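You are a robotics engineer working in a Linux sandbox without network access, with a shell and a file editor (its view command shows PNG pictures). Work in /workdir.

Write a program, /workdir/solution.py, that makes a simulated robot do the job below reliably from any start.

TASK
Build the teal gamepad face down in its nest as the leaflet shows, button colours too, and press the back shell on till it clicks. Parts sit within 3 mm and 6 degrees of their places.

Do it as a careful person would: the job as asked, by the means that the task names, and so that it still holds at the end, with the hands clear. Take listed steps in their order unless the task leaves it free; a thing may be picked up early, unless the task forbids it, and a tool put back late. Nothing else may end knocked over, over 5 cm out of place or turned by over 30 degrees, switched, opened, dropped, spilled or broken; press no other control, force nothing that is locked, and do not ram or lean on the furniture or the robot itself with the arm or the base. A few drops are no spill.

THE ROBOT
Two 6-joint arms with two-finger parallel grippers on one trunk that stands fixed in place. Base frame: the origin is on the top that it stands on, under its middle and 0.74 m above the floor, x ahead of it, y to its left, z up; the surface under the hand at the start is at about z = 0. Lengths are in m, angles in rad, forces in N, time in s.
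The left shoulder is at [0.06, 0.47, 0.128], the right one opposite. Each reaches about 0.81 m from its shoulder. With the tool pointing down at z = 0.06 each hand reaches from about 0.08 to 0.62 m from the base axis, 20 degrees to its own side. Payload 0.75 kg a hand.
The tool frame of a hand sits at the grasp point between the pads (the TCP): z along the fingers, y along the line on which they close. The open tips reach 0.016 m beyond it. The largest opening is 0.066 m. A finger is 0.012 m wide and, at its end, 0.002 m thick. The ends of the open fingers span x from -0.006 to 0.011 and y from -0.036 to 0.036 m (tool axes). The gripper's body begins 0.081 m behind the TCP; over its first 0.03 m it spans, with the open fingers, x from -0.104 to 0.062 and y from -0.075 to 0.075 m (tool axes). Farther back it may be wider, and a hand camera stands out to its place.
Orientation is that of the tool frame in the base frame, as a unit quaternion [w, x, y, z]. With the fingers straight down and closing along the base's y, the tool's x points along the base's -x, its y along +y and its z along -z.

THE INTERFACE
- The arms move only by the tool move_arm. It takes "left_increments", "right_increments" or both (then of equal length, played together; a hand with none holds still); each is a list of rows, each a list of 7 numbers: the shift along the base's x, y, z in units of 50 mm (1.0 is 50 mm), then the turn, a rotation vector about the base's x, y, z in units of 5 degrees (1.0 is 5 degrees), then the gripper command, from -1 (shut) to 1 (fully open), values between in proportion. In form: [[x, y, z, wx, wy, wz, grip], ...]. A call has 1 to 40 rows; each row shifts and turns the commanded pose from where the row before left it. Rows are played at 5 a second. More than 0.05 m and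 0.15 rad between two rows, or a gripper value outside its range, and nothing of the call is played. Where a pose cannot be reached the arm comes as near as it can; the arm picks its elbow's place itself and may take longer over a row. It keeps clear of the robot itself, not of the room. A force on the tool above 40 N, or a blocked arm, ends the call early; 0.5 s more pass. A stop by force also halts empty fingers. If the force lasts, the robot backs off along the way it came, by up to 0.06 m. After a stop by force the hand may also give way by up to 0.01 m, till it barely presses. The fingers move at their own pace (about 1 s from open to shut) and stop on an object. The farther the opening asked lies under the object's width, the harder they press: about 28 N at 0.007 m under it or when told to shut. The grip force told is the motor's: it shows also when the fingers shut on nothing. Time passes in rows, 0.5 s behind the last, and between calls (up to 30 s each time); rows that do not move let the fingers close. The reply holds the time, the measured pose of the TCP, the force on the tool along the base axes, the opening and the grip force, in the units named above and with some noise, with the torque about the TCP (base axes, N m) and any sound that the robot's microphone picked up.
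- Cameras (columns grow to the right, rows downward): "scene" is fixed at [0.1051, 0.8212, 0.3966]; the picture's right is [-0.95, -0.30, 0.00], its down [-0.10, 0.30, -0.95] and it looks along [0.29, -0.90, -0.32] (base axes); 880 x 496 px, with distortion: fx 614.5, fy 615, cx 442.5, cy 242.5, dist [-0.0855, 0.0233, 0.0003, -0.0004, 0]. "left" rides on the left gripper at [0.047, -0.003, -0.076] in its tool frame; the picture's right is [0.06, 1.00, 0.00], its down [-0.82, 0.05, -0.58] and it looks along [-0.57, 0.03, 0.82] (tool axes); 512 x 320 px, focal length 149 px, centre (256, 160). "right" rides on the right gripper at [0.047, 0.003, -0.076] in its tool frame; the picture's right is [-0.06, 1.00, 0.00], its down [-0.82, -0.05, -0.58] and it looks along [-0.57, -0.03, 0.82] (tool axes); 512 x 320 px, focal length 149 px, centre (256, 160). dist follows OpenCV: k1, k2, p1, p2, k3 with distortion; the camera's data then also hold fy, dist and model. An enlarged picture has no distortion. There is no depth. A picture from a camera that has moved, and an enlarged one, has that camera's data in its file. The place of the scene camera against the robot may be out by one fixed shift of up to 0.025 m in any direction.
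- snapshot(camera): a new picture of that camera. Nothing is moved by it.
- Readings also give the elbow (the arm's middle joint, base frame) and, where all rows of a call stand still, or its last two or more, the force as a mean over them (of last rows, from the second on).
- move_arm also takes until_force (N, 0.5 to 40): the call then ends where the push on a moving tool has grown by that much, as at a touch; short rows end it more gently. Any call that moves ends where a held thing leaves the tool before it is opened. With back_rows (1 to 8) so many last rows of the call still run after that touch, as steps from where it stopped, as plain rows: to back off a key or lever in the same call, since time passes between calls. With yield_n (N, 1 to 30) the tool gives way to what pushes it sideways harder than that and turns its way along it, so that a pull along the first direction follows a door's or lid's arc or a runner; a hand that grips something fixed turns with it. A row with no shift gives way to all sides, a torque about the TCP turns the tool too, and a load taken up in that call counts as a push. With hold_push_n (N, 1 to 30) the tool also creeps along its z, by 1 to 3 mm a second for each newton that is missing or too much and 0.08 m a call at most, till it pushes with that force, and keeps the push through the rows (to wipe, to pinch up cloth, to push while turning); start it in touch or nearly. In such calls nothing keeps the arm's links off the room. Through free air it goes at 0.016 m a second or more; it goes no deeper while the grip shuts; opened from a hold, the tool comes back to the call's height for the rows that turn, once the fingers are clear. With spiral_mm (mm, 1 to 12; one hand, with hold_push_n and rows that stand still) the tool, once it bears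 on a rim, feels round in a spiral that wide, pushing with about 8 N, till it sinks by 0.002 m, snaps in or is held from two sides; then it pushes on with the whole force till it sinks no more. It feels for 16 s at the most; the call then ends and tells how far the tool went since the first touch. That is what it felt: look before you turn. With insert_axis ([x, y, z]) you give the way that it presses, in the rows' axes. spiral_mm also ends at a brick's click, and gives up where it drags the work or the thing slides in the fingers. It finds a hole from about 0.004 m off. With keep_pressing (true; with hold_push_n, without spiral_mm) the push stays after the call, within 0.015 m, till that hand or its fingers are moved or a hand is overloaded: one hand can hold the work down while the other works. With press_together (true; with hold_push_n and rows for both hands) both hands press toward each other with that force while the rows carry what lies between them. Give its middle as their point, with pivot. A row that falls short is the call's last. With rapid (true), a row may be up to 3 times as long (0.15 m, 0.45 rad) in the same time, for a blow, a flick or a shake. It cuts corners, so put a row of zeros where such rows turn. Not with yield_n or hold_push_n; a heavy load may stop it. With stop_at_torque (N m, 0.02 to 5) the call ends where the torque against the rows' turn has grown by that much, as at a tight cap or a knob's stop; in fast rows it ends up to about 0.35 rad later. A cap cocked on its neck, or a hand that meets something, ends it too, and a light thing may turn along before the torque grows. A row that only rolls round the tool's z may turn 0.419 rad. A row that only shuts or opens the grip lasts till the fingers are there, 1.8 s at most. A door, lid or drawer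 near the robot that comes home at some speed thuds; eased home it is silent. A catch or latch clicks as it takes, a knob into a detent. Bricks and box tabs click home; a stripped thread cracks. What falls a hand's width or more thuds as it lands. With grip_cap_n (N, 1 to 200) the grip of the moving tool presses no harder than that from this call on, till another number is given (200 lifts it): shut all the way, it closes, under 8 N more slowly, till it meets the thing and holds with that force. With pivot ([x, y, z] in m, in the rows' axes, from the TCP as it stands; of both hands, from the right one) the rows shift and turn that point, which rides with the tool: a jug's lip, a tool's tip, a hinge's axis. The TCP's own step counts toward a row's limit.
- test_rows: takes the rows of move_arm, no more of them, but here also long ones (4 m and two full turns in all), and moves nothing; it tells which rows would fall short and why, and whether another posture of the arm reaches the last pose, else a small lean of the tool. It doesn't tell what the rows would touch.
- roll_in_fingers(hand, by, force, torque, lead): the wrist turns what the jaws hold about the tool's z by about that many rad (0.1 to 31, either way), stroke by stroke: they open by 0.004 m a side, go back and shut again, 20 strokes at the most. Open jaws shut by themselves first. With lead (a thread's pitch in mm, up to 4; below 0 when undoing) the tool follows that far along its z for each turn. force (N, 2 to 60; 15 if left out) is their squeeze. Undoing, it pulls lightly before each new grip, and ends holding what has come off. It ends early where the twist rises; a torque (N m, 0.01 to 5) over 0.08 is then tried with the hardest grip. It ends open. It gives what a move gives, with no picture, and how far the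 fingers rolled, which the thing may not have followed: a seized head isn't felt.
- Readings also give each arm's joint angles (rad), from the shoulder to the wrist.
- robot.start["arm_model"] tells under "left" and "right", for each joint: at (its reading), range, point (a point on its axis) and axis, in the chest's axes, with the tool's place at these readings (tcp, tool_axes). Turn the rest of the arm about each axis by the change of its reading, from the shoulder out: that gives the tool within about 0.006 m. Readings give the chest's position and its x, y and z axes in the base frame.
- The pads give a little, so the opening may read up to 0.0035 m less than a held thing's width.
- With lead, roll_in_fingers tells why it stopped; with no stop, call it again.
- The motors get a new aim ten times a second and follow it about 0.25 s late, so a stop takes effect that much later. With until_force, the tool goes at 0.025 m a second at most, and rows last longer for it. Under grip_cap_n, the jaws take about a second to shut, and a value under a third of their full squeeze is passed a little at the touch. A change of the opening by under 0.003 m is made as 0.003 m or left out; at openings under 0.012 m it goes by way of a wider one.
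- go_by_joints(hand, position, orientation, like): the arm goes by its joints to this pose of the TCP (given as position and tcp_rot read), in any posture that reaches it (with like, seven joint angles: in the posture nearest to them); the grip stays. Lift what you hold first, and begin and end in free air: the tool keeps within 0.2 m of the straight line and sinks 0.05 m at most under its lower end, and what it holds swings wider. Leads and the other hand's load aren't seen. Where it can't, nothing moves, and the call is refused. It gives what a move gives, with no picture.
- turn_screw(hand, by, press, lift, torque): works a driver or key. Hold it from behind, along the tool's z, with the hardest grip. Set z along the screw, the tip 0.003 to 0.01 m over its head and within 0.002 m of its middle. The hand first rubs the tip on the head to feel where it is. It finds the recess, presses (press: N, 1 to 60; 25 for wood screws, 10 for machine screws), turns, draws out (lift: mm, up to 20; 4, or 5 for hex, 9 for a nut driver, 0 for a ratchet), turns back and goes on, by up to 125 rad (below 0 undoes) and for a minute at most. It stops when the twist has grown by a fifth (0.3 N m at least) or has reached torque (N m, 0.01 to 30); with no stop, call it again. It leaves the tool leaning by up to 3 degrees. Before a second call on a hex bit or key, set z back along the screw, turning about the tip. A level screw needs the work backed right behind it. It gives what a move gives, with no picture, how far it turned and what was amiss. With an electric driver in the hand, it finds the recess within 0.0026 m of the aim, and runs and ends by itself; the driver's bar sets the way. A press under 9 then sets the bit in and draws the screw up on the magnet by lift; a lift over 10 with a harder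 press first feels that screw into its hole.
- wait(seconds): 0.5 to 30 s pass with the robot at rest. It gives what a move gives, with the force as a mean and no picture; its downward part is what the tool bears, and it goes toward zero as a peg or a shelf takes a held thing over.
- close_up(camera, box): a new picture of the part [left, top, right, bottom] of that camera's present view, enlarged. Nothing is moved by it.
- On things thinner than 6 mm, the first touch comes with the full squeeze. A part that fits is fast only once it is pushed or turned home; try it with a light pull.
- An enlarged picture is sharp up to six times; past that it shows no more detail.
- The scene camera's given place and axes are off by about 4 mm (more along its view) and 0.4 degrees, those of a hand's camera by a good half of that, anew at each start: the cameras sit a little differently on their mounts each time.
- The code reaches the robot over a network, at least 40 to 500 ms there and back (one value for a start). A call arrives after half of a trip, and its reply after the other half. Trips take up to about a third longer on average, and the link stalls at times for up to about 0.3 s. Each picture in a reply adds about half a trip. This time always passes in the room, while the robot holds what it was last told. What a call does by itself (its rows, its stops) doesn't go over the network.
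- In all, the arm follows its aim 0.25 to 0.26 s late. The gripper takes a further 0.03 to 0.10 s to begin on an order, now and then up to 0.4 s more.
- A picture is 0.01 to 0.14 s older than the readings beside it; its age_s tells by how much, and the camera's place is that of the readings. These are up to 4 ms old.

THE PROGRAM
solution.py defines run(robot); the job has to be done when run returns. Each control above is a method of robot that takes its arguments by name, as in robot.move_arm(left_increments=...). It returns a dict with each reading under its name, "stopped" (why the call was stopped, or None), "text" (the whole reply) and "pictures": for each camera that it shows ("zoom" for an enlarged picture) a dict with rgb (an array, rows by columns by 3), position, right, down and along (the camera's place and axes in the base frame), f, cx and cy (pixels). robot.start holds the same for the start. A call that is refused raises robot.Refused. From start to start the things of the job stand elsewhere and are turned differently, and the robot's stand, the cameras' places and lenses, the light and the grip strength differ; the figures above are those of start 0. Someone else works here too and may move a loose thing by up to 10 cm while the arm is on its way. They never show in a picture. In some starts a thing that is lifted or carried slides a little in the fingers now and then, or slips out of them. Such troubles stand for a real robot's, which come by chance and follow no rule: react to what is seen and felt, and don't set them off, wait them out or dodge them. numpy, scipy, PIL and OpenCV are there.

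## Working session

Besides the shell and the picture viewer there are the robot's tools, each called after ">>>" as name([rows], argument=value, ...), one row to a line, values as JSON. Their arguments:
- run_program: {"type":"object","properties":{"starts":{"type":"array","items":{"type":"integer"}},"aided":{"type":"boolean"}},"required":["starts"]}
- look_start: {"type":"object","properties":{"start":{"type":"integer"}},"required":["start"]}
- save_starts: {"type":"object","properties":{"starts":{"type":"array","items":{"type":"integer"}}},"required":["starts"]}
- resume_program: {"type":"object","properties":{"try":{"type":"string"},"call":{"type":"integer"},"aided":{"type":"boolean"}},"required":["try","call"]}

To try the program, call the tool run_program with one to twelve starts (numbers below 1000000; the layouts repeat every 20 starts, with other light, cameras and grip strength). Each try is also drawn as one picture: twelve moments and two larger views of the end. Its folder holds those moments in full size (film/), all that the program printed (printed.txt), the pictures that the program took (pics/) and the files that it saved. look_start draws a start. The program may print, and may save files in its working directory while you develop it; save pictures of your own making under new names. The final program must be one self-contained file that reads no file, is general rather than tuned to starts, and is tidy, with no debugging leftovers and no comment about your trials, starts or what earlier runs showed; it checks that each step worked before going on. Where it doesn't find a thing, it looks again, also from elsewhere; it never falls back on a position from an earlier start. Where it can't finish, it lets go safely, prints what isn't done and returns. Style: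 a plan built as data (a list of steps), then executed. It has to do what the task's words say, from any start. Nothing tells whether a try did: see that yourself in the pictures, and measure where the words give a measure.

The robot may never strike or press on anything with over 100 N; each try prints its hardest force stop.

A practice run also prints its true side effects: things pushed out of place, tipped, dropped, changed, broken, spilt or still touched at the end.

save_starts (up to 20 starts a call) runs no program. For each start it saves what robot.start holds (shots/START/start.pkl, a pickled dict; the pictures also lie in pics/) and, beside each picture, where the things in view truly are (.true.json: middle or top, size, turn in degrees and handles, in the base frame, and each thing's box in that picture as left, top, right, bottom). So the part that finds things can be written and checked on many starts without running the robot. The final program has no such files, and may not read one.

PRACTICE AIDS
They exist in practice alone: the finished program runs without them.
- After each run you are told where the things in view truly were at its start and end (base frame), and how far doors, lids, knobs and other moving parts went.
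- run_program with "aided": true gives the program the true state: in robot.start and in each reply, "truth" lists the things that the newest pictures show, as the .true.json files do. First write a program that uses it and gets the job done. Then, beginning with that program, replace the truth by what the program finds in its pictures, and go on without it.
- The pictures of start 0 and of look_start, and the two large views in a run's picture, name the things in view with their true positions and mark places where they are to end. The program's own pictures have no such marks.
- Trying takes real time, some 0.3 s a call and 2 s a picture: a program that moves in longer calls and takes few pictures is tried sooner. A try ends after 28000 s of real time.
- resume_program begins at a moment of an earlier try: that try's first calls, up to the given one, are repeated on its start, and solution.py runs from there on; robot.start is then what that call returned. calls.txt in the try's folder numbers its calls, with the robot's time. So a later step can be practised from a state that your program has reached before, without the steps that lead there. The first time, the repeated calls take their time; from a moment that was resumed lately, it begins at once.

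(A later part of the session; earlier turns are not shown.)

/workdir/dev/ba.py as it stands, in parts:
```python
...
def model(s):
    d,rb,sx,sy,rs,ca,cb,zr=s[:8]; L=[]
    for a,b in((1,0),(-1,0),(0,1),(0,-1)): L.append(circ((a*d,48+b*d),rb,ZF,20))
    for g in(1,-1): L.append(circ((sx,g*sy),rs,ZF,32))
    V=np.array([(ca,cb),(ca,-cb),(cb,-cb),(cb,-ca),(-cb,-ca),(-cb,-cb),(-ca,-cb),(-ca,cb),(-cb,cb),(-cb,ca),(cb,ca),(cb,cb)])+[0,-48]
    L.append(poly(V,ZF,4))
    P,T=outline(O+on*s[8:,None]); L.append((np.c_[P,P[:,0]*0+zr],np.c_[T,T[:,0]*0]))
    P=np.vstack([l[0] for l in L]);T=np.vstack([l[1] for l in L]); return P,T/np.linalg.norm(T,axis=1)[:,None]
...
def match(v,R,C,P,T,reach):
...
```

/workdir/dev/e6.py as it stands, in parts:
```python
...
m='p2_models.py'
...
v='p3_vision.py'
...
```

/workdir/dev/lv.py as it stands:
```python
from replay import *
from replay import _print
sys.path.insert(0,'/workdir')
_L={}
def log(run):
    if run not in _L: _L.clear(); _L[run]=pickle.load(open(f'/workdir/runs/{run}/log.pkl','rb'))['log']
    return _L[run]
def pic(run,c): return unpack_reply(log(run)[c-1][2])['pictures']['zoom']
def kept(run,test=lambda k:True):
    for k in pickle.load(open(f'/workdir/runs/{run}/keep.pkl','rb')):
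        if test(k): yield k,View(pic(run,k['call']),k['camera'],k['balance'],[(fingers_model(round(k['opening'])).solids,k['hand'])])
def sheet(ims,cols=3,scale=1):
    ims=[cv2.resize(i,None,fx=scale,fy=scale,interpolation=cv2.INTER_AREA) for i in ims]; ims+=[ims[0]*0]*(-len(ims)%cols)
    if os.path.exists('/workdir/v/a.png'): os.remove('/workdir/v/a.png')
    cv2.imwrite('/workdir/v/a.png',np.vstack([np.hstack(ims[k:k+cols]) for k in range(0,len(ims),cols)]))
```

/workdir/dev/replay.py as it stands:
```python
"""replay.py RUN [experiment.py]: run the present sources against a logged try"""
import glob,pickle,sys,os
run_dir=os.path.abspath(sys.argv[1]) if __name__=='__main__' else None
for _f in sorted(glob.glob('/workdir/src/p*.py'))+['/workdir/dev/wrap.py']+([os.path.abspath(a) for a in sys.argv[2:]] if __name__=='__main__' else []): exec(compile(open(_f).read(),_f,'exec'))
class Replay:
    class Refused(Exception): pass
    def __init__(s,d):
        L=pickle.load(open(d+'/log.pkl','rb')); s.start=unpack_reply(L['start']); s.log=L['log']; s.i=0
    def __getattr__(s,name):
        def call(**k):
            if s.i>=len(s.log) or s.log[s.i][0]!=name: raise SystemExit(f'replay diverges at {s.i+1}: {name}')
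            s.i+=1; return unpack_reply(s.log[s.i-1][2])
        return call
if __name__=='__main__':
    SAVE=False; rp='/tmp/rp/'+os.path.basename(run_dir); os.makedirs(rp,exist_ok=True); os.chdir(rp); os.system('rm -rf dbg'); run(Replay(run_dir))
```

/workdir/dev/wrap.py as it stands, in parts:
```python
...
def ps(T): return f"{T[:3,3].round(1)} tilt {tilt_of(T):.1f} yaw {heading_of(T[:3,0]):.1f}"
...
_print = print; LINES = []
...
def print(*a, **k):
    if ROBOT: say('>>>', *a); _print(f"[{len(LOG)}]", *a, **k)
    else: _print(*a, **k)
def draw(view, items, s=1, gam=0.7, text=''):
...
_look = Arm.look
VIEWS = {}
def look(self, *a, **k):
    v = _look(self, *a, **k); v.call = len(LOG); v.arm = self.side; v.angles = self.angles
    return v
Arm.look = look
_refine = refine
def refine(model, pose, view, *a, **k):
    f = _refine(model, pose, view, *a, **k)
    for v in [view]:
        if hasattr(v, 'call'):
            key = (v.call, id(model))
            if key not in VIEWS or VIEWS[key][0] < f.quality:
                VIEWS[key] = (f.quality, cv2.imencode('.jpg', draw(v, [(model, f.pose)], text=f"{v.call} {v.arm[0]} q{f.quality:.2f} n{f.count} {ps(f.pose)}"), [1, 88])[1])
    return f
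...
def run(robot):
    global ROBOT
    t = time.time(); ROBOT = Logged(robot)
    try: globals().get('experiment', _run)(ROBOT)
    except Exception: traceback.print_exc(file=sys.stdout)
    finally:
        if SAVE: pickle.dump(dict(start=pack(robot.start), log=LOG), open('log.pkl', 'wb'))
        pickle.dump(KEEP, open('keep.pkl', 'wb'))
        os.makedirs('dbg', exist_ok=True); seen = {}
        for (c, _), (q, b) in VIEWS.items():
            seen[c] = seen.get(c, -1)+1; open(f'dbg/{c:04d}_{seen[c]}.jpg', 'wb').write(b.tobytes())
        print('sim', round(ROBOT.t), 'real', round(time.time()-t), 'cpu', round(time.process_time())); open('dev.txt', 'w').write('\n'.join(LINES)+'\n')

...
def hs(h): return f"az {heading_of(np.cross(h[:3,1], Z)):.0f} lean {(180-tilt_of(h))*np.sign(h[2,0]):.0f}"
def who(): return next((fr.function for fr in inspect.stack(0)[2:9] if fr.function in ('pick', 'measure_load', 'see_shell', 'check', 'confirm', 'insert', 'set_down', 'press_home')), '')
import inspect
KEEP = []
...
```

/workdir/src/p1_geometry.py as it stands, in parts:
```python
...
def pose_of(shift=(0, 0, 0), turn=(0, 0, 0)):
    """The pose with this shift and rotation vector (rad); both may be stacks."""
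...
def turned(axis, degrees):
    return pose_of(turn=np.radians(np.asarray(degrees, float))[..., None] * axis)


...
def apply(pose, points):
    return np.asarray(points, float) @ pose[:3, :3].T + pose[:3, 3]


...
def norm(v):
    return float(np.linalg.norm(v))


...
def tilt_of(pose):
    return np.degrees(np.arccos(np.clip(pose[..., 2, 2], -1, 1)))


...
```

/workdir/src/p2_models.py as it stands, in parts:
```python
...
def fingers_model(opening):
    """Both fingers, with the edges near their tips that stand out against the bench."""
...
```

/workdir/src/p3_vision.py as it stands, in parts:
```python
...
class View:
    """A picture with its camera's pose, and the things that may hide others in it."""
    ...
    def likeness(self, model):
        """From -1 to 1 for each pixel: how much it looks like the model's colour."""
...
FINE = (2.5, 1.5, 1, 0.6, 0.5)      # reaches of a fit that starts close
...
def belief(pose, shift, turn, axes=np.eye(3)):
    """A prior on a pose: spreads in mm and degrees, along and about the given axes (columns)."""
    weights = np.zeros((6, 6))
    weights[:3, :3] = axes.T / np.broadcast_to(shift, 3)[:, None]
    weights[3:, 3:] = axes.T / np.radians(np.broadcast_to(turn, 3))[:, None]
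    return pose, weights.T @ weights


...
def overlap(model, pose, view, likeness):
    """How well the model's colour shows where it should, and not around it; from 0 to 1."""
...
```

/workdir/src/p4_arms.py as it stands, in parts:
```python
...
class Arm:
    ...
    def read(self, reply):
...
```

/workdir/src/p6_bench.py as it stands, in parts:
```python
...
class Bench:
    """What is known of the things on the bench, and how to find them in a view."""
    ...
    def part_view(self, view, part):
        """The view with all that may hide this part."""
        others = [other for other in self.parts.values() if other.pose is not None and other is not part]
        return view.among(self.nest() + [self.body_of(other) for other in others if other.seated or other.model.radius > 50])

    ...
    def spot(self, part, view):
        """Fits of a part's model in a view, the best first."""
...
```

View /workdir/v/a.png

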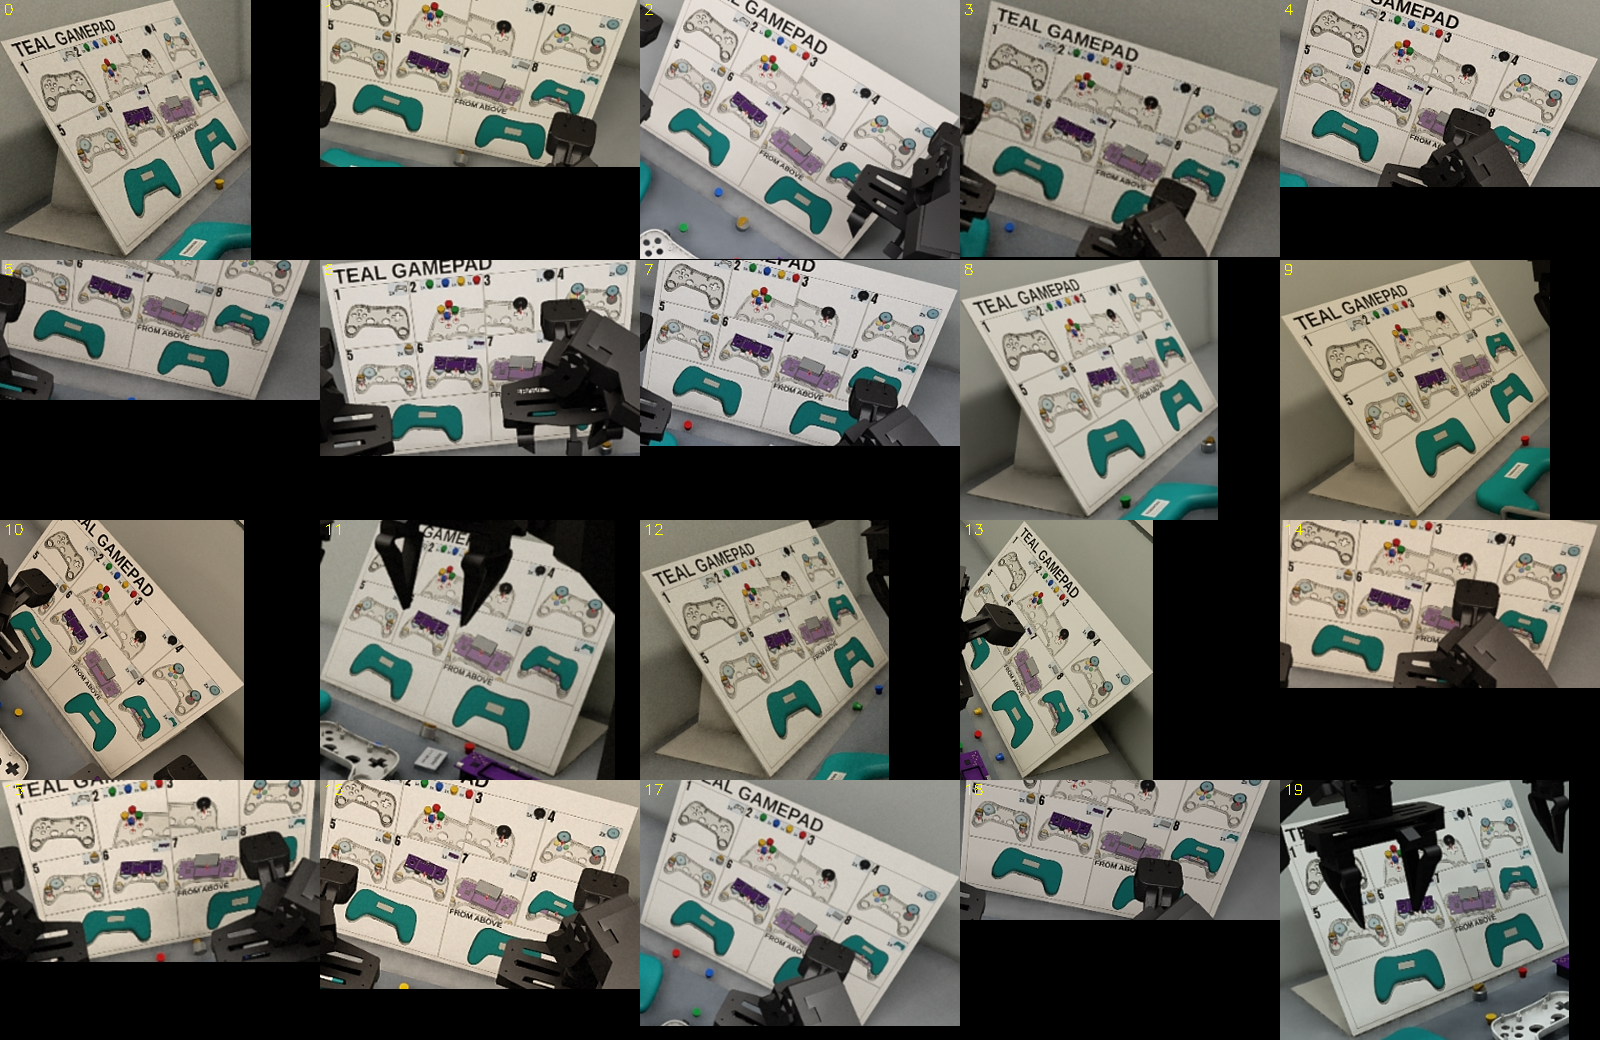

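```bash
cd /workdir; ls runs/018_start20 runs/018_start20/film | head -40; python3 - <<'E'
import pickle
import numpy as np
np.set_printoptions(precision=3,suppress=True)
for s in (0,1,2,3,20%20,13):
    S=pickle.load(open(f'shots/{s}/start.pkl','rb')); m=S['arm_model']['right']
    print(s,S['chest position'],np.array(m['point'])[[0,1,3,4]].tolist(), S['pictures']['scene']['position'])
print(m['range'],m['at'])
E
```

```text
runs/018_start20:
calls.txt
dbg
dev.txt
film
film.png
keep.pkl
log.pkl
pics
printed.txt
solution.py

runs/018_start20/film:
00_0s.png
01_44s.png
02_80s.png
03_136s.png
04_181s.png
05_256s.png
06_320s.png
07_451s.png
08_558s.png
09_776s.png
10_913s.png
11_1064s.png
0 [0.0002, 0.0, 0.128] [[0.06, -0.47, -0.048], [0.06, -0.47, 0.0], [0.16, -0.3386, 0.2575], [0.2798, -0.1814, 0.2884]] [0.105 0.821 0.397]
1 [0.0, 0.0001, 0.128] [[0.06, -0.47, -0.048], [0.06, -0.47, 0.0], [0.1551, -0.3473, 0.2636], [0.2764, -0.1905, 0.29]] [ 0.138 -0.034  0.951]
2 [-0.0001, 0.0001, 0.1281] [[0.06, -0.47, -0.048], [0.06, -0.47, 0.0], [0.1512, -0.4314, 0.2894], [0.3351, -0.3534, 0.2996]] [ 0.054 -0.192  0.931]
3 [-0.0, -0.0, 0.128] [[0.06, -0.47, -0.048], [0.06, -0.47, 0.0], [0.1248, -0.3919, 0.2886], [0.2522, -0.2381, 0.299]] [-0.111 -0.135  1.235]
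0 [0.0002, 0.0, 0.128] [[0.06, -0.47, -0.048], [0.06, -0.47, 0.0], [0.16, -0.3386, 0.2575], [0.2798, -0.1814, 0.2884]] [0.105 0.821 0.397]
13 [0.0001, -0.0001, 0.128] [[0.06, -0.47, -0.048], [0.06, -0.47, 0.0], [0.1275, -0.3527, 0.2743], [0.2241, -0.185, 0.3249]] [ 0.113 -0.429  0.769]
[[-3.05433, 3.05433], [-1.81514, 1.22173], [0.0, 0.0], [0.03491, 3.10669], [-3.05433, 3.05433], [-1.8326, 2.19911], [-3.05433, 3.05433]] [1.04842, 0.2625, 0.0, 1.05296, 0.0, 1.83836, 1.04615]
```

View /workdir/runs/018_start20/film/11_1064s.png

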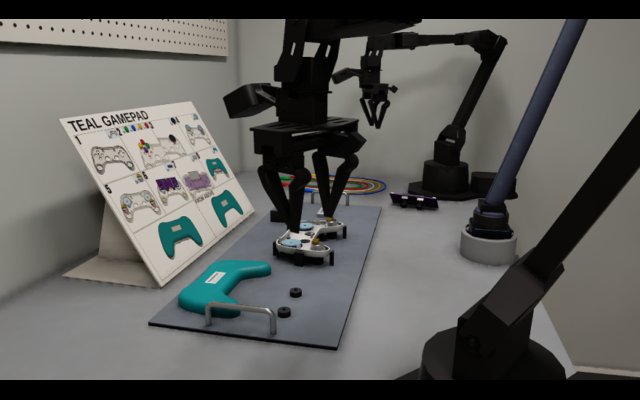

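```bash
cd /workdir; sed -n 170,200p runs/018_start23/dev.txt | cut -c1-160; ls runs/018_start20/dbg | awk -F_ '$1>=429 && $1<=540' | tr '\n' ' '; cd dev; cat > q1.py <<'E'
from lv import *
from replay import _print
run='018_start20'; L=log(run)
ims=[]
for c in (430,432,434,468,470,472,524,526,528):
    f=f'/workdir/runs/{run}/dbg/{c:04d}_0.jpg'
    if os.path.exists(f): ims.append(cv2.imread(f))
    else: _print('no',c,L[c-1][0])
sheet(ims,3)
E
python3 q1.py
```

```text
[509 906s]   see_shell q0.81 n97 [-1.8  0.8 -0.6  0.2  0.1 -0. ] 
[510 906s]   check q0.89 n218 [ 1.7 -1.1  2.3 -0.  -0.3 -0.1] across 2.8 along -0.9
[512 911s]   see_shell q0.93 n61 [ 1.8  0.  -2.   0.1  0.2 -0.1] 
[513 911s]   check q0.92 n221 [-1.1 -1.2  3.3 -0.1  2.  -0.2] across 3.4 along -2.7
[513 911s] >>> Trouble: the back shell does not sit right.
[515 914s]   see_shell q0.32 n193 [ 0.4 -2.7  2.3 -0.   0.1 -0.5] 
[518 918s]   see_shell q0.35 n209 [ 1.  -0.6  0.7  0.1 -0.  -1.4] 
[519 918s] ===== back shell
[521 921s] located [345.5 -45.3  36.4] tilt 1.0 yaw 0.3 s0.93
[521 921s] plan right final c1.7 w58.3 o66.0 pick az 90 lean -11 put az 90 lean -10 q3 1.41
[524 931s]   pick q0.96 n160 [ 0.6 -1.   0.9 -1.   0.7 -0. ] 
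[529 938s]   down pick left 0.5 [-0.1 -0.2  0.5  0.  -0.1  0.2] 18.9/1.6/-1 9.4/1.0/4 5.0/0.5/4 1.3/0.5/3 0.5/0.2/4
[531 941s]   grip 57.2
[534 946s]   see_shell q0.99 n75 [ 0.1 -0.9  0.5  0.2  0.4 -0.1] 
[536 949s]   measure_load q0.75 n159 [-0.5 -0.1  0.9 -0.2  0.1 -0.1] 
[536 949s]   measure_load q0.77 n159 [-0.5 -0.2  0.9 -0.3  0.1 -0.1] 
[548 963s]   down insert left 0.6 [ 0.3 -0.1  0.5  0.8 -0.2 -0.3] 24.1/1.9/3 16.2/0.7/3 13.7/0.5/4 11.9/0.4/3 8.8/1.1/3 6.7/1.4/3 4.4/1.4/3 2.5/0.8/7 1.3/0.7/9 
[552 969s]   see_shell q0.74 n70 [-0.2  0.1 -0.8  0.8  0.3  0.3] 
[553 969s]   check q0.93 n219 [ 0.1  0.4  2.9 -1.   0.7 -0.7] across 2.4 along -2.3
[555 977s]   see_shell q0.56 n48 [-0.8  0.8 -0.9  0.1 -0.  -0. ] 
[556 977s]   check q0.91 n216 [ 2.2 -0.8  1.8 -0.7  0.7 -0.7] across 2.9 along -1.2
[558 983s]   see_shell q0.75 n65 [ 0.3 -0.9 -0.9  0.2  0.1 -0.3] 
[559 983s]   check q0.86 n217 [ 1.3  0.7  2.4 -0.2  0.1 -0.5] across 2.7 along -1.3
[561 988s]   see_shell q0.94 n72 [ 1.1 -0.5 -2.5  0.4  0.4 -0.3] 
[562 988s]   check q0.85 n220 [-0.6  0.8  3.4 -0.2  1.6 -0.2] across 3.0 along -2.8
[562 988s] >>> Trouble: the back shell does not sit right.
[564 991s]   see_shell q0.38 n207 [ 0.1  0.5  0.2 -0.2 -0.   0.6] 
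[567 994s]   see_shell q0.19 n131 [ 2.7  4.3  1.5  0.5  0.9 -0.8] 
[568 994s] ===== back shell
[574 1004s] not confirmed [324. -46.  45.]
[574 1004s] >>> Trouble: the back shell is not to be found.
0430_0.jpg 0432_0.jpg 0434_0.jpg 0436_0.jpg 0436_1.jpg 0438_0.jpg 0440_0.jpg 0442_0.jpg 0444_0.jpg 0446_0.jpg 0446_1.jpg 0446_2.jpg 0449_0.jpg 0449_1.jpg 0451_0.jpg 0451_1.jpg 0453_0.jpg 0453_1.jpg 0455_0.jpg 0457_0.jpg 0457_1.jpg 0459_0.jpg 0459_1.jpg 0462_0.jpg 0464_0.jpg 0466_0.jpg 0468_0.jpg 0470_0.jpg 0472_0.jpg 0474_0.jpg 0474_1.jpg 0476_0.jpg 0476_1.jpg 0478_0.jpg 0480_0.jpg 0482_0.jpg 0484_0.jpg 0486_0.jpg 0488_0.jpg 0490_0.jpg 0490_1.jpg 0492_0.jpg 0492_1.jpg 0494_0.jpg 0496_0.jpg 0498_0.jpg 0500_0.jpg 0500_1.jpg 0502_0.jpg 0502_1.jpg 0504_0.jpg 0504_1.jpg 0507_0.jpg 0507_1.jpg 0509_0.jpg 0509_1.jpg 0511_0.jpg 0511_1.jpg 0513_0.jpg 0517_0.jpg 0519_0.jpg 0519_1.jpg 0521_0.jpg 0521_1.jpg 0524_0.jpg 0526_0.jpg 0528_0.jpg 0539_0.jpg 
```

View /workdir/v/a.png

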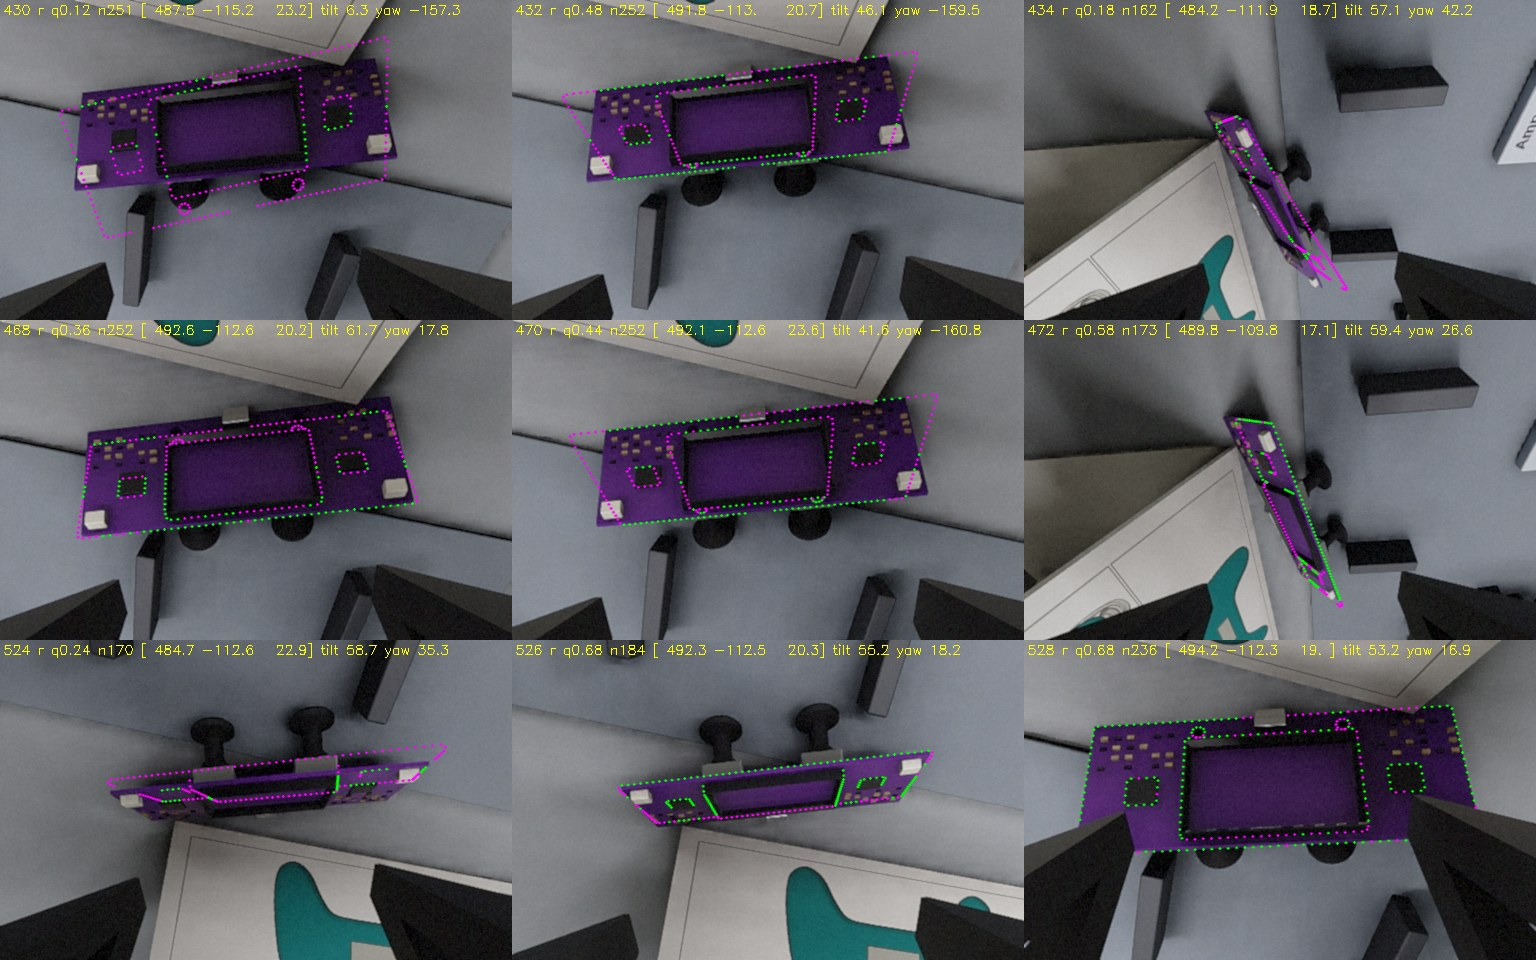

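```bash
cd /workdir/dev; python3 - <<'E'
s=open('wrap.py').read()
s=s.replace("""v.arm = self.side; v.angles = self.angles
    return v""","""v.arm = self.side; v.angles = self.angles
    B = BUILDER.bench
    LOOKS.append(dict(call=v.call, who=who(), arm=self.side, camera=v.camera, hand=self.pose, opening=self.opening, balance=self.balance, shell=B.shell, leaflet=B.leaflet,
                      offsets=self.offsets, mount=self.mount, angles=self.angles, grip=self.grip,
                      parts={n: (p.pose, p.score, p.seated, p.seat) for n, p in B.parts.items()}))
    return v""")
s=s.replace("VIEWS = {}","VIEWS = {}; LOOKS = []")
s=s.replace("pickle.dump(KEEP, open('keep.pkl', 'wb'))","pickle.dump(KEEP, open('keep.pkl', 'wb')); pickle.dump(LOOKS, open('looks.pkl', 'wb'))")
s=s.replace("('pick', 'measure_load',","('search', 'find_shell', 'pick', 'measure_load',")
open('wrap.py','w').write(s)
s=open('lv.py').read()
s+='''
_K={}
def looks(run):
    if run not in _K: _K[run]={k['call']:k for k in pickle.load(open(f'/workdir/runs/{run}/looks.pkl','rb'))}
    return _K[run]
_B=[]
def state(run,c):
    """bench and view as they were at call c"""
    k=looks(run)[c]
    if not _B: _B.append(Bench())
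    B=_B[0]; B.shell=k['shell']; B.leaflet=k['leaflet']
    for n,(pose,score,seated,seat) in k['parts'].items():
        p=B.parts[n]; p.pose,p.score,p.seated,p.seat=pose,score,seated,seat
    return B,View(pic(run,c),k['camera'],k['balance'],[(fingers_model(round(k['opening'])).solids,k['hand'])])
'''
open('lv.py','w').write(s)
E
cd /workdir; (for s in 20 23; do python3 dev/replay.py runs/018_start$s > /tmp/rp_$s.txt 2>&1; cp /tmp/rp/018_start$s/looks.pkl runs/018_start$s/; done) & (python3 dev/replay.py runs/018_start33 > /tmp/rp_33.txt 2>&1; cp /tmp/rp/018_start33/looks.pkl runs/018_start33/); wait; tail -2 /tmp/rp_*.txt
```

```text
tail: option used in invalid context -- 2
```

```bash
cd /workdir; for s in 20 23 33; do tail -n 2 /tmp/rp_$s.txt; done; cd dev; cat > q1.py <<'E'
from lv import *
from replay import _print
for c in range(563,575):
    if c in looks('018_start23'):
        k=looks('018_start23')[c]; _print(c,k['who'],ps(k['shell']))
run='018_start20'; ims=[]
for c in (430,432,468,470,528):
    B,v=state(run,c); p=B.parts['main board']; v=B.part_view(v,p); m=p.model
    best=None
    for tilt in (44,48,52,56):
      for dz in (-3,0,3):
        for dx in (-3,0,3):
            P=pose_of((493+dx,-112.5,20+dz))@turned(Z,18)@turned(Y,tilt)
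            f=refine(m,P,v,(4,)+FINE,belief(P,8,(8,8,12)))
            if best is None or f.quality>best.quality: best=f
    _print(c,ps(best.pose),best.quality, 'low',apply(best.pose,m.points)[:,2].min().round(1), 'mid',apply(best.pose,m.middle))
    ims.append(draw(v,[(m,best.pose)],s=1.5))
sheet(ims,2)
E
python3 q1.py
```

```text
[584] Not done: install main board; install battery; install back shell; press home back shell
[585] sim 1064 real 178 cpu 176
[574] Not done: install back shell; press home back shell
[575] sim 1023 real 166 cpu 166
[872] The back shell has clicked home.
[873] sim 1526 real 171 cpu 170
564 see_shell [346.4 -46.    0. ] tilt 0.0 yaw -0.2
565 find_shell [346.4 -46.    0. ] tilt 0.0 yaw -0.2
567 see_shell [-1424.1  1303.7     0. ] tilt 0.0 yaw 64.8
568 find_shell [-1424.1  1303.7     0. ] tilt 0.0 yaw 64.8
570 confirm [-1424.1  1303.7     0. ] tilt 0.0 yaw 64.8
572 confirm [-1424.1  1303.7     0. ] tilt 0.0 yaw 64.8
574 confirm [-1424.1  1303.7     0. ] tilt 0.0 yaw 64.8
430 [ 493.9 -112.3   18.3] tilt 53.6 yaw 16.7 0.7222087350742188 low -1.6 mid [ 486.6  -114.62   12.37]
432 [ 493.2 -112.8   17.9] tilt 53.6 yaw 16.7 0.7886679408555765 low -2.0 mid [ 485.94 -115.14   11.96]
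468 [ 494.4 -112.    19. ] tilt 53.4 yaw 16.8 0.6927024086040713 low -0.8 mid [ 487.12 -114.36   13.04]
470 [ 493.4 -112.8   18.3] tilt 53.6 yaw 16.6 0.7430253236848953 low -1.8 mid [ 486.12 -115.21   12.32]
528 [ 494.1 -112.3   19. ] tilt 53.2 yaw 16.9 0.6901161585683228 low -0.7 mid [ 486.91 -114.62   13.01]
```

View /workdir/v/a.png

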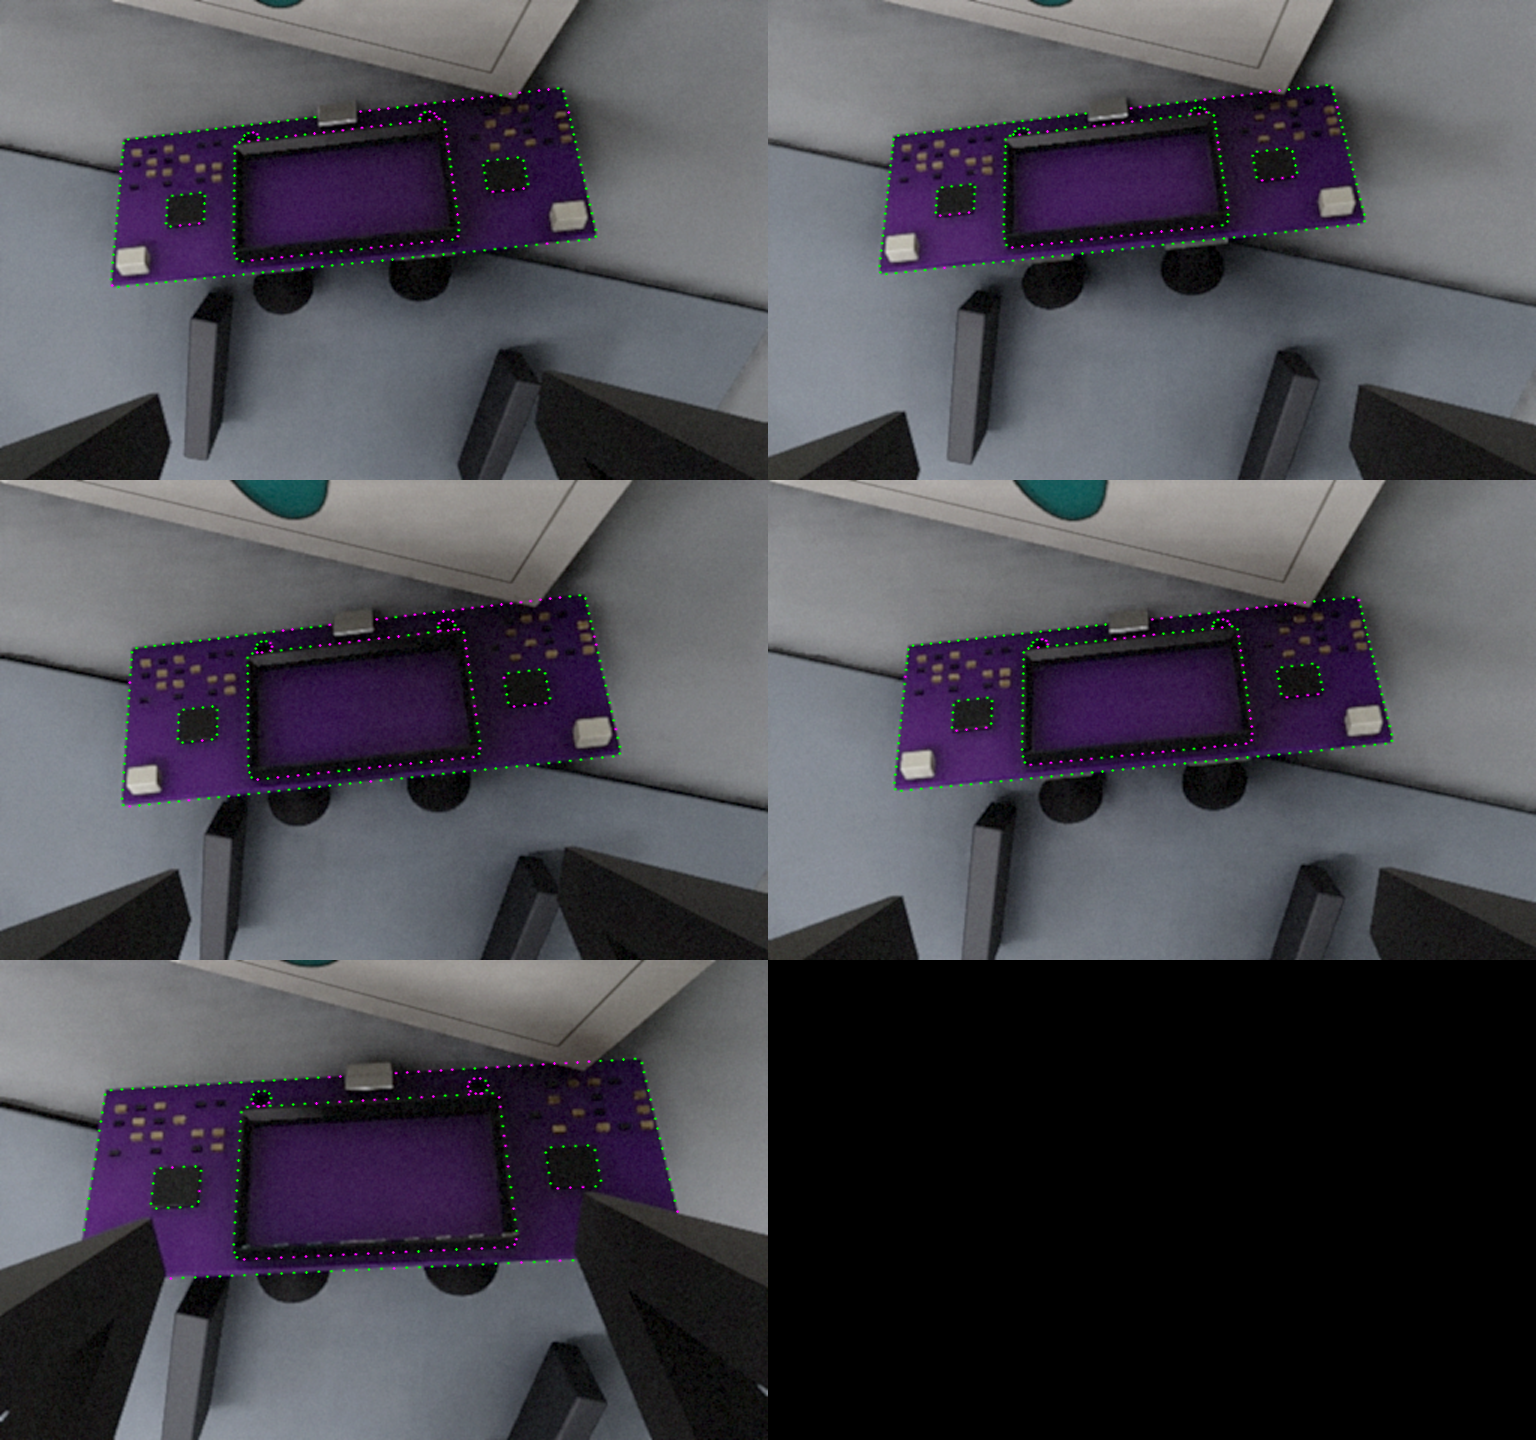

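```bash
cd /workdir/dev; cat > q1.py <<'E'
from lv import *
import replay
from replay import _print
run='018_start20'; ims=[]
_r=replay.refine
def r2(m,P,v,reaches,prior):
    f=_r(m,P,v,reaches,prior); _print('   ',ps(P),'->',ps(f.pose),f'q{f.quality:.2f}'); return f
replay.refine=r2
for c in (430,432,468,470):
    B,v=state(run,c); p=B.parts['main board']; m=p.model
    _print(c); fits=B.spot(p,v); _print([ (ps(f.pose),round(f.score,2)) for f in fits])
    l=v.likeness(m); ims.append(cv2.cvtColor(((l+1)*127).astype(np.uint8),cv2.COLOR_GRAY2BGR))
sheet(ims,2)
E
python3 q1.py
```

```text
430
    [ 486.7 -113.4   25. ] tilt 0.0 yaw -156.0 -> [ 487.5 -115.2   23.2] tilt 6.3 yaw -157.3 q0.12
    [ 494.  -111.9   25. ] tilt 0.0 yaw 24.0 -> [ 495.2 -112.2   22.6] tilt 4.3 yaw 22.1 q0.09
    [ 492.2 -114.2   18.4] tilt 50.0 yaw -168.0 -> [ 490.7 -113.1   16. ] tilt 50.6 yaw -176.4 q0.10
[('[ 487.5 -115.2   23.2] tilt 6.3 yaw -157.3', np.float64(0.3))]
432
    [ 486.2 -115.8   25. ] tilt 0.0 yaw -162.0 -> [ 485.  -115.6   22.7] tilt 2.8 yaw -162.5 q0.22
    [ 491.9 -114.6   25. ] tilt 0.0 yaw 18.0 -> [ 491.8 -113.6   22.2] tilt 9.2 yaw 17.8 q0.11
    [ 491.8 -114.3   18.4] tilt 50.0 yaw -160.0 -> [ 491.8 -113.    20.7] tilt 46.1 yaw -159.5 q0.48
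[('[ 491.8 -113.    20.7] tilt 46.1 yaw -159.5', np.float64(0.54))]
468
    [ 494.3 -111.5   25. ] tilt 0.0 yaw 24.0 -> [ 493.1 -112.6   22.6] tilt 4.1 yaw 25.1 q0.08
    [ 492.9 -113.9   25. ] tilt 0.0 yaw -174.0 -> [ 491.8 -112.3   19.4] tilt 3.0 yaw -173.7 q0.11
    [ 488.8 -114.8   18.4] tilt 50.0 yaw 16.0 -> [ 492.6 -112.6   20.2] tilt 61.7 yaw 17.8 q0.36
[('[ 492.6 -112.6   20.2] tilt 61.7 yaw 17.8', np.float64(0.4))]
470
    [ 486.1 -115.    25. ] tilt 0.0 yaw -162.0 -> [ 486.1 -115.2   22.6] tilt 5.7 yaw -162.5 q0.19
    [ 498.7 -112.2   25. ] tilt 0.0 yaw 18.0 -> [ 499.3 -111.5   19.8] tilt 6.1 yaw 16.6 q0.33
    [ 491.4 -113.5   18.4] tilt 50.0 yaw -160.0 -> [ 492.1 -112.6   23.6] tilt 41.6 yaw -160.8 q0.44
[('[ 492.1 -112.6   23.6] tilt 41.6 yaw -160.8', np.float64(0.52))]
```

View /workdir/v/a.png

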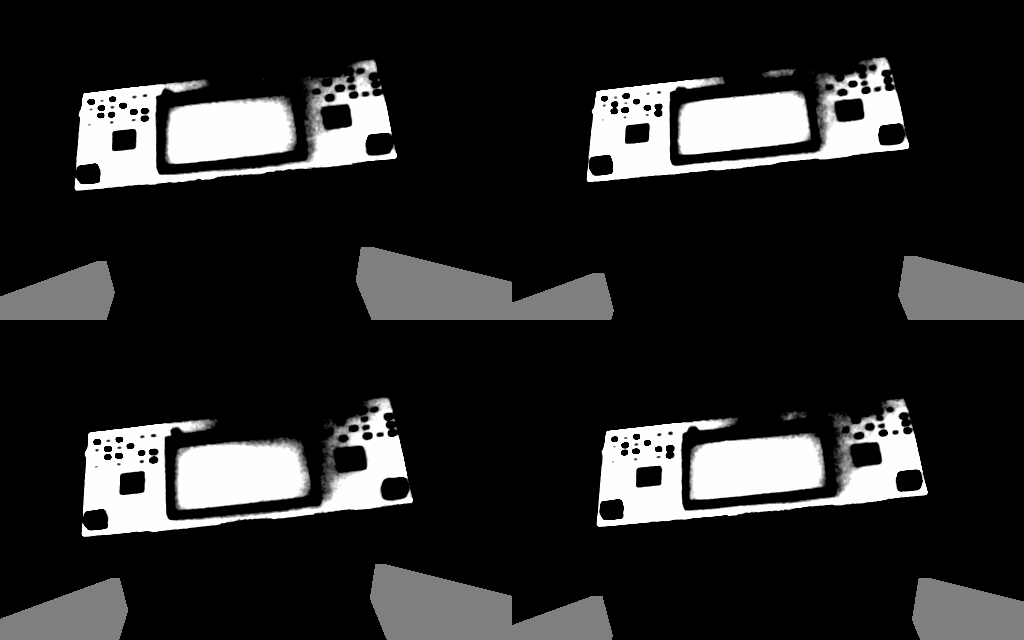

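```bash
cd /workdir/dev; cat > t11.py <<'E'
"""detector regression: t11.py RUN... ; confirm views and search views"""
from lv import *
from replay import _print
import re,time,json
def truth(run):
    s=int(run.split('start')[1])%20
    return json.load(open(f'/workdir/shots/{s}/pics/000_scene.true.json'))['things']
def step_at(run):
    out=[]
    for l in open(f'/workdir/runs/{run}/dev.txt'):
        m=re.match(r'\[(\d+) .*===== (.*)',l)
        if m: out.append((int(m[1]),m[2]))
    return lambda c:([n for k,n in out if k<c] or [None])[-1]
if __name__=='__main__':
  for run in sys.argv[2:]:
    at=step_at(run); t0=time.process_time(); out=[]
    for c,k in looks(run).items():
        if k['who']=='confirm' and sys.argv[1]=='c' and abs(k['shell'][0,3])<600:
            B,v=state(run,c); n=at(c); p=B.parts['back shell' if n=='press' else n]; mid=apply(p.pose,p.model.middle)
            f=[f for f in B.spot(p,v) if norm(apply(f.pose,p.model.middle)-mid)<15+p.model.radius]
            out.append(f"{c}:{n[:3]}{n[-6:-4]}"+(f" {f[0].score:.2f} t{tilt_of(f[0].pose):.0f}" if f else ' -'))
        if k['who']=='search' and sys.argv[1]=='s' and c<80:
            B,v=state(run,c); T=truth(run)
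            for p in {p.model:p for p in B.parts.values() if not p.seated}.values():
                for f in B.spot(p,v):
                    if f.score>.45:
                        mid=apply(f.pose,p.model.middle); w=p.name.split()[-1]; w={'button':p.name.split()[0]+' pad','pad':'contact','board':'main','shell':'back'}.get(w,w)
                        d=min([norm((mid-np.array(t['centre'])*1000)[:2]) for t in T if w in t['name']] or [999])
                        out.append(f"{p.name[:3] if 'butt' in p.name else p.name.split()[-1][:3]}{f.score*100:.0f}"+('' if d<15 else f'!FALSE({c},{mid.round()})'))
    _print(run,f'{time.process_time()-t0:.0f}s',' | '.join(out) if sys.argv[1]=='c' else ' '.join(sorted(out)),flush=True)
E
python3 t11.py c 018_start20 018_start23 018_start33 & python3 t11.py s 018_start20 018_start23 018_start33 > /tmp/s0.txt; wait; cat /tmp/s0.txt
```

```text
018_start20 12s 74:redbu 0.87 t0 | 100:redbu 0.74 t1 | 162:yelbu 0.75 t1 | 194:blubu 0.94 t0 | 222:grebu 0.86 t1 | 253:croc 0.54 t0 | 255:croc 0.80 t1 | 294:lefft 0.91 t1 | 325:right 0.92 t1 | 355:lef m - | 357:lef m - | 359:lef m - | 371:lef m 0.81 t1 | 400:rig m 0.79 t0 | 430:mai b 0.30 t6 | 432:mai b 0.54 t46 | 434:mai b 0.26 t57 | 468:mai b 0.40 t62 | 470:mai b 0.52 t42 | 472:mai b 0.54 t59 | 524:mai b 0.27 t52 | 526:mai b 0.61 t55
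018_start23 6s 70:redbu 0.88 t0 | 98:yelbu 0.90 t1 | 126:blubu 0.90 t1 | 156:grebu 0.73 t4 | 190:grebu - | 192:grebu - | 194:grebu - | 206:grebu 0.59 t1 | 208:grebu 0.99 t5 | 236:croc 0.59 t1 | 238:croc 0.62 t1 | 285:lefft 0.93 t1 | 316:right 0.93 t1 | 348:lef m 0.83 t1 | 380:rig m 0.84 t1 | 411:mai b 0.79 t0 | 441:batat 0.95 t1 | 473:bac s 0.95 t1 | 521:bac s 0.93 t1
018_start33 21s 74:redbu 0.86 t1 | 105:yelbu 0.81 t79 | 129:yelbu 0.85 t80 | 158:blubu 0.77 t79 | 183:blubu 0.85 t79 | 213:grebu 0.78 t0 | 246:croc 0.46 t1 | 248:croc 0.54 t2 | 250:croc 0.38 t1 | 256:croc 0.60 t2 | 258:croc 0.71 t2 | 301:lefft 0.88 t1 | 328:right 0.88 t1 | 358:lef m 0.82 t0 | 362:lef m 0.82 t0 | 366:lef m 0.83 t0 | 370:lef m 0.81 t0 | 374:lef m 0.82 t0 | 378:lef m 0.81 t1 | 382:lef m 0.83 t1 | 386:lef m 0.81 t1 | 412:lef m 0.69 t1 | 443:rig m 0.78 t2 | 472:mai b 0.83 t0 | 502:batat 0.83 t1 | 546:bac s 0.86 t1 | 595:bac s 0.78 t1 | 643:bac s 0.80 t1 | 689:bac s 0.79 t1 | 734:bac s 0.79 t1 | 778:bac s 0.93 t1 | 824:bac s 0.94 t1
018_start20 54s bat45!FALSE(41,[531. -41.   1.]) bat47!FALSE(67,[498. 196.   4.]) bat49!FALSE(45,[308. 120.  37.]) bat49!FALSE(65,[361. 113.  33.]) bat50!FALSE(45,[331.  67.  32.]) bat50!FALSE(51,[531. -16.  11.]) bat54!FALSE(47,[ 336. -149.   12.]) bat57!FALSE(63,[319. 121.  33.]) bat61!FALSE(43,[498. 193.   6.]) bat69 bat88 bat92 bat98 blu81 blu82 blu84 blu98 boa71 cro45!FALSE(41,[ 509. -161.    8.]) cro46!FALSE(63,[334. 143.  34.]) cro47!FALSE(43,[353.   6.  30.]) cro47!FALSE(49,[352.   6.  30.]) cro48!FALSE(43,[403.  -2.  15.]) cro48!FALSE(45,[270. 118.  35.]) cro48!FALSE(54,[ 426. -178.   14.]) cro49!FALSE(54,[ 557. -152.    7.]) cro52!FALSE(43,[243. -89.  16.]) cro52!FALSE(43,[305.  91.  37.]) cro56!FALSE(65,[413.  -5.  16.]) cro65!FALSE(54,[412. -18.  15.]) cro66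 cro69 cro70 gre69 gre73!FALSE(54,[451.   1.  11.]) gre77 gre79 gre87 mot53!FALSE(51,[500.  39.  18.]) mot65 mot65!FALSE(41,[494.  41.   6.]) mot75 mot77 mot80 mot81 mot83 mot83 mot84 mot87 mot87 pad80 pad81 pad83 pad84 pad85 pad91 pad92 red70 red79 red83 red85 she52 she60 she89 she90 she92 yel49!FALSE(54,[415.   3.  14.]) yel53!FALSE(49,[424. -13.  12.]) yel55!FALSE(47,[244. -95.  14.]) yel56!FALSE(51,[417. -17.  12.]) yel59!FALSE(41,[419. -17.  13.]) yel61!FALSE(49,[238. -97.  14.]) yel70!FALSE(43,[ 243. -101.   11.]) yel74!FALSE(43,[427. -17.  12.]) yel76!FALSE(65,[419. -27.  14.]) yel86 yel87
018_start23 53s bat45!FALSE(50,[ 576. -282.    5.]) bat45!FALSE(61,[496. 202.   4.]) bat46!FALSE(63,[353.   9.  36.]) bat47!FALSE(42,[ 491. -182.    7.]) bat47!FALSE(50,[491. -33.   6.]) bat50!FALSE(59,[298. 136.  19.]) bat51!FALSE(48,[ 464. -247.   12.]) bat52!FALSE(42,[304. 142.  19.]) bat53!FALSE(48,[ 297. -115.   33.]) bat56!FALSE(65,[489.  92.  12.]) bat57!FALSE(52,[ 493. -204.    3.]) bat59!FALSE(48,[ 496. -323.    5.]) bat60!FALSE(61,[297.  20.  33.]) bat75 bat89 bat92 blu76 blu78 blu84 boa72 boa73 boa81 cro45!FALSE(48,[ 442. -139.   14.]) cro49!FALSE(42,[ 439. -134.   15.]) cro49!FALSE(56,[ 246. -279.   13.]) cro51!FALSE(61,[343.  32.  34.]) cro53!FALSE(42,[297. 189.  14.]) cro66 cro70 gre87 gre87 mot50!FALSE(50,[ 387. -129.   16.]) mot56!FALSE(40,[ 388. -125.   16.]) mot60!FALSE(42,[ 386. -122.   15.]) mot62!FALSE(48,[ 387. -132.   16.]) mot63!FALSE(44,[ 380. -123.   16.]) mot74 mot78 mot79 mot80 mot82 pad53 pad79 pad88 pad88 pad89 pad89 pad96 pad96 red65 red80 red95 she59 she62 she89 she90 she92 yel53!FALSE(50,[ 447. -133.   13.]) yel54!FALSE(40,[ 443. -139.   14.]) yel57!FALSE(56,[ 259. -267.   13.]) yel60!FALSE(46,[ 258. -276.   12.]) yel62!FALSE(42,[ 454. -141.   11.])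 yel72 yel78 yel82 yel90 yel97
018_start33 52s bat46!FALSE(56,[ 210. -273.    4.]) bat46!FALSE(56,[153. -97.   4.]) bat47!FALSE(63,[441. 197.  11.]) bat47!FALSE(69,[259. 129.  38.]) bat48!FALSE(45,[257.  -7.  36.]) bat48!FALSE(49,[487. -33.  12.]) bat48!FALSE(54,[ 446. -147.    5.]) bat49!FALSE(67,[442. 195.   5.]) bat50!FALSE(41,[379. 273.  12.]) bat51!FALSE(41,[446. 287.   4.]) bat52!FALSE(63,[443. 303.   8.]) bat54!FALSE(47,[ 243. -281.    4.]) bat56!FALSE(63,[250. 119.  30.]) bat68 bat70 bat77 bat87 bat94 bat95 blu81 blu85 boa57 boa76 boa79 cro49!FALSE(54,[ 497. -140.    7.]) cro55 cro56 cro57 cro66 gre61 gre69 gre74 gre96 gre97 mot51 mot58!FALSE(51,[444.  20.   8.]) mot61!FALSE(49,[439.  19.   9.]) mot64!FALSE(41,[444.  27.   9.]) mot65 mot72 mot72 mot74 mot76 mot76 pad69 pad80 pad80 pad82 pad82 pad88 pad88 red77 red83 red95 she48 she53 she66 she80 she85 she91 yel50!FALSE(47,[304. -90.  13.]) yel51!FALSE(47,[117.  31.   8.]) yel55!FALSE(56,[299. -75.  12.]) yel58!FALSE(43,[303. -92.  12.]) yel58!FALSE(45,[115.  27.   7.]) yel58!FALSE(49,[303. -89.  13.]) yel66 yel67!FALSE(51,[297. -87.  16.]) yel80 yel86
```

```bash
cd /workdir/dev; cat > q1.py <<'E'
from lv import *
from replay import _print
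ims=[]
for run,cs in (('018_start20',(253,255)),('018_start23',(236,238)),('018_start33',(246,248,250,256,258))):
  for c in cs:
    B,v=state(run,c); p=B.parts['cross']; m=p.model; mid=apply(p.pose,m.middle)
    f=[f for f in B.spot(p,v) if norm(apply(f.pose,m.middle)-mid)<30][0]
    l=v.likeness(m); 
    im=draw(v,[(m,f.pose)],text=f"{c} q{f.quality:.2f} o{overlap(m,f.pose,v,l):.2f} s{f.score:.2f} {ps(f.pose)}",gam=.55)
    cn,_=cv2.findContours((l>0).astype(np.uint8),cv2.RETR_LIST,cv2.CHAIN_APPROX_NONE); cv2.drawContours(im,cn,-1,(255,128,0),1)
    ims.append(im)
sheet(ims,3)
E
python3 q1.py
```

```text
(no output)
```

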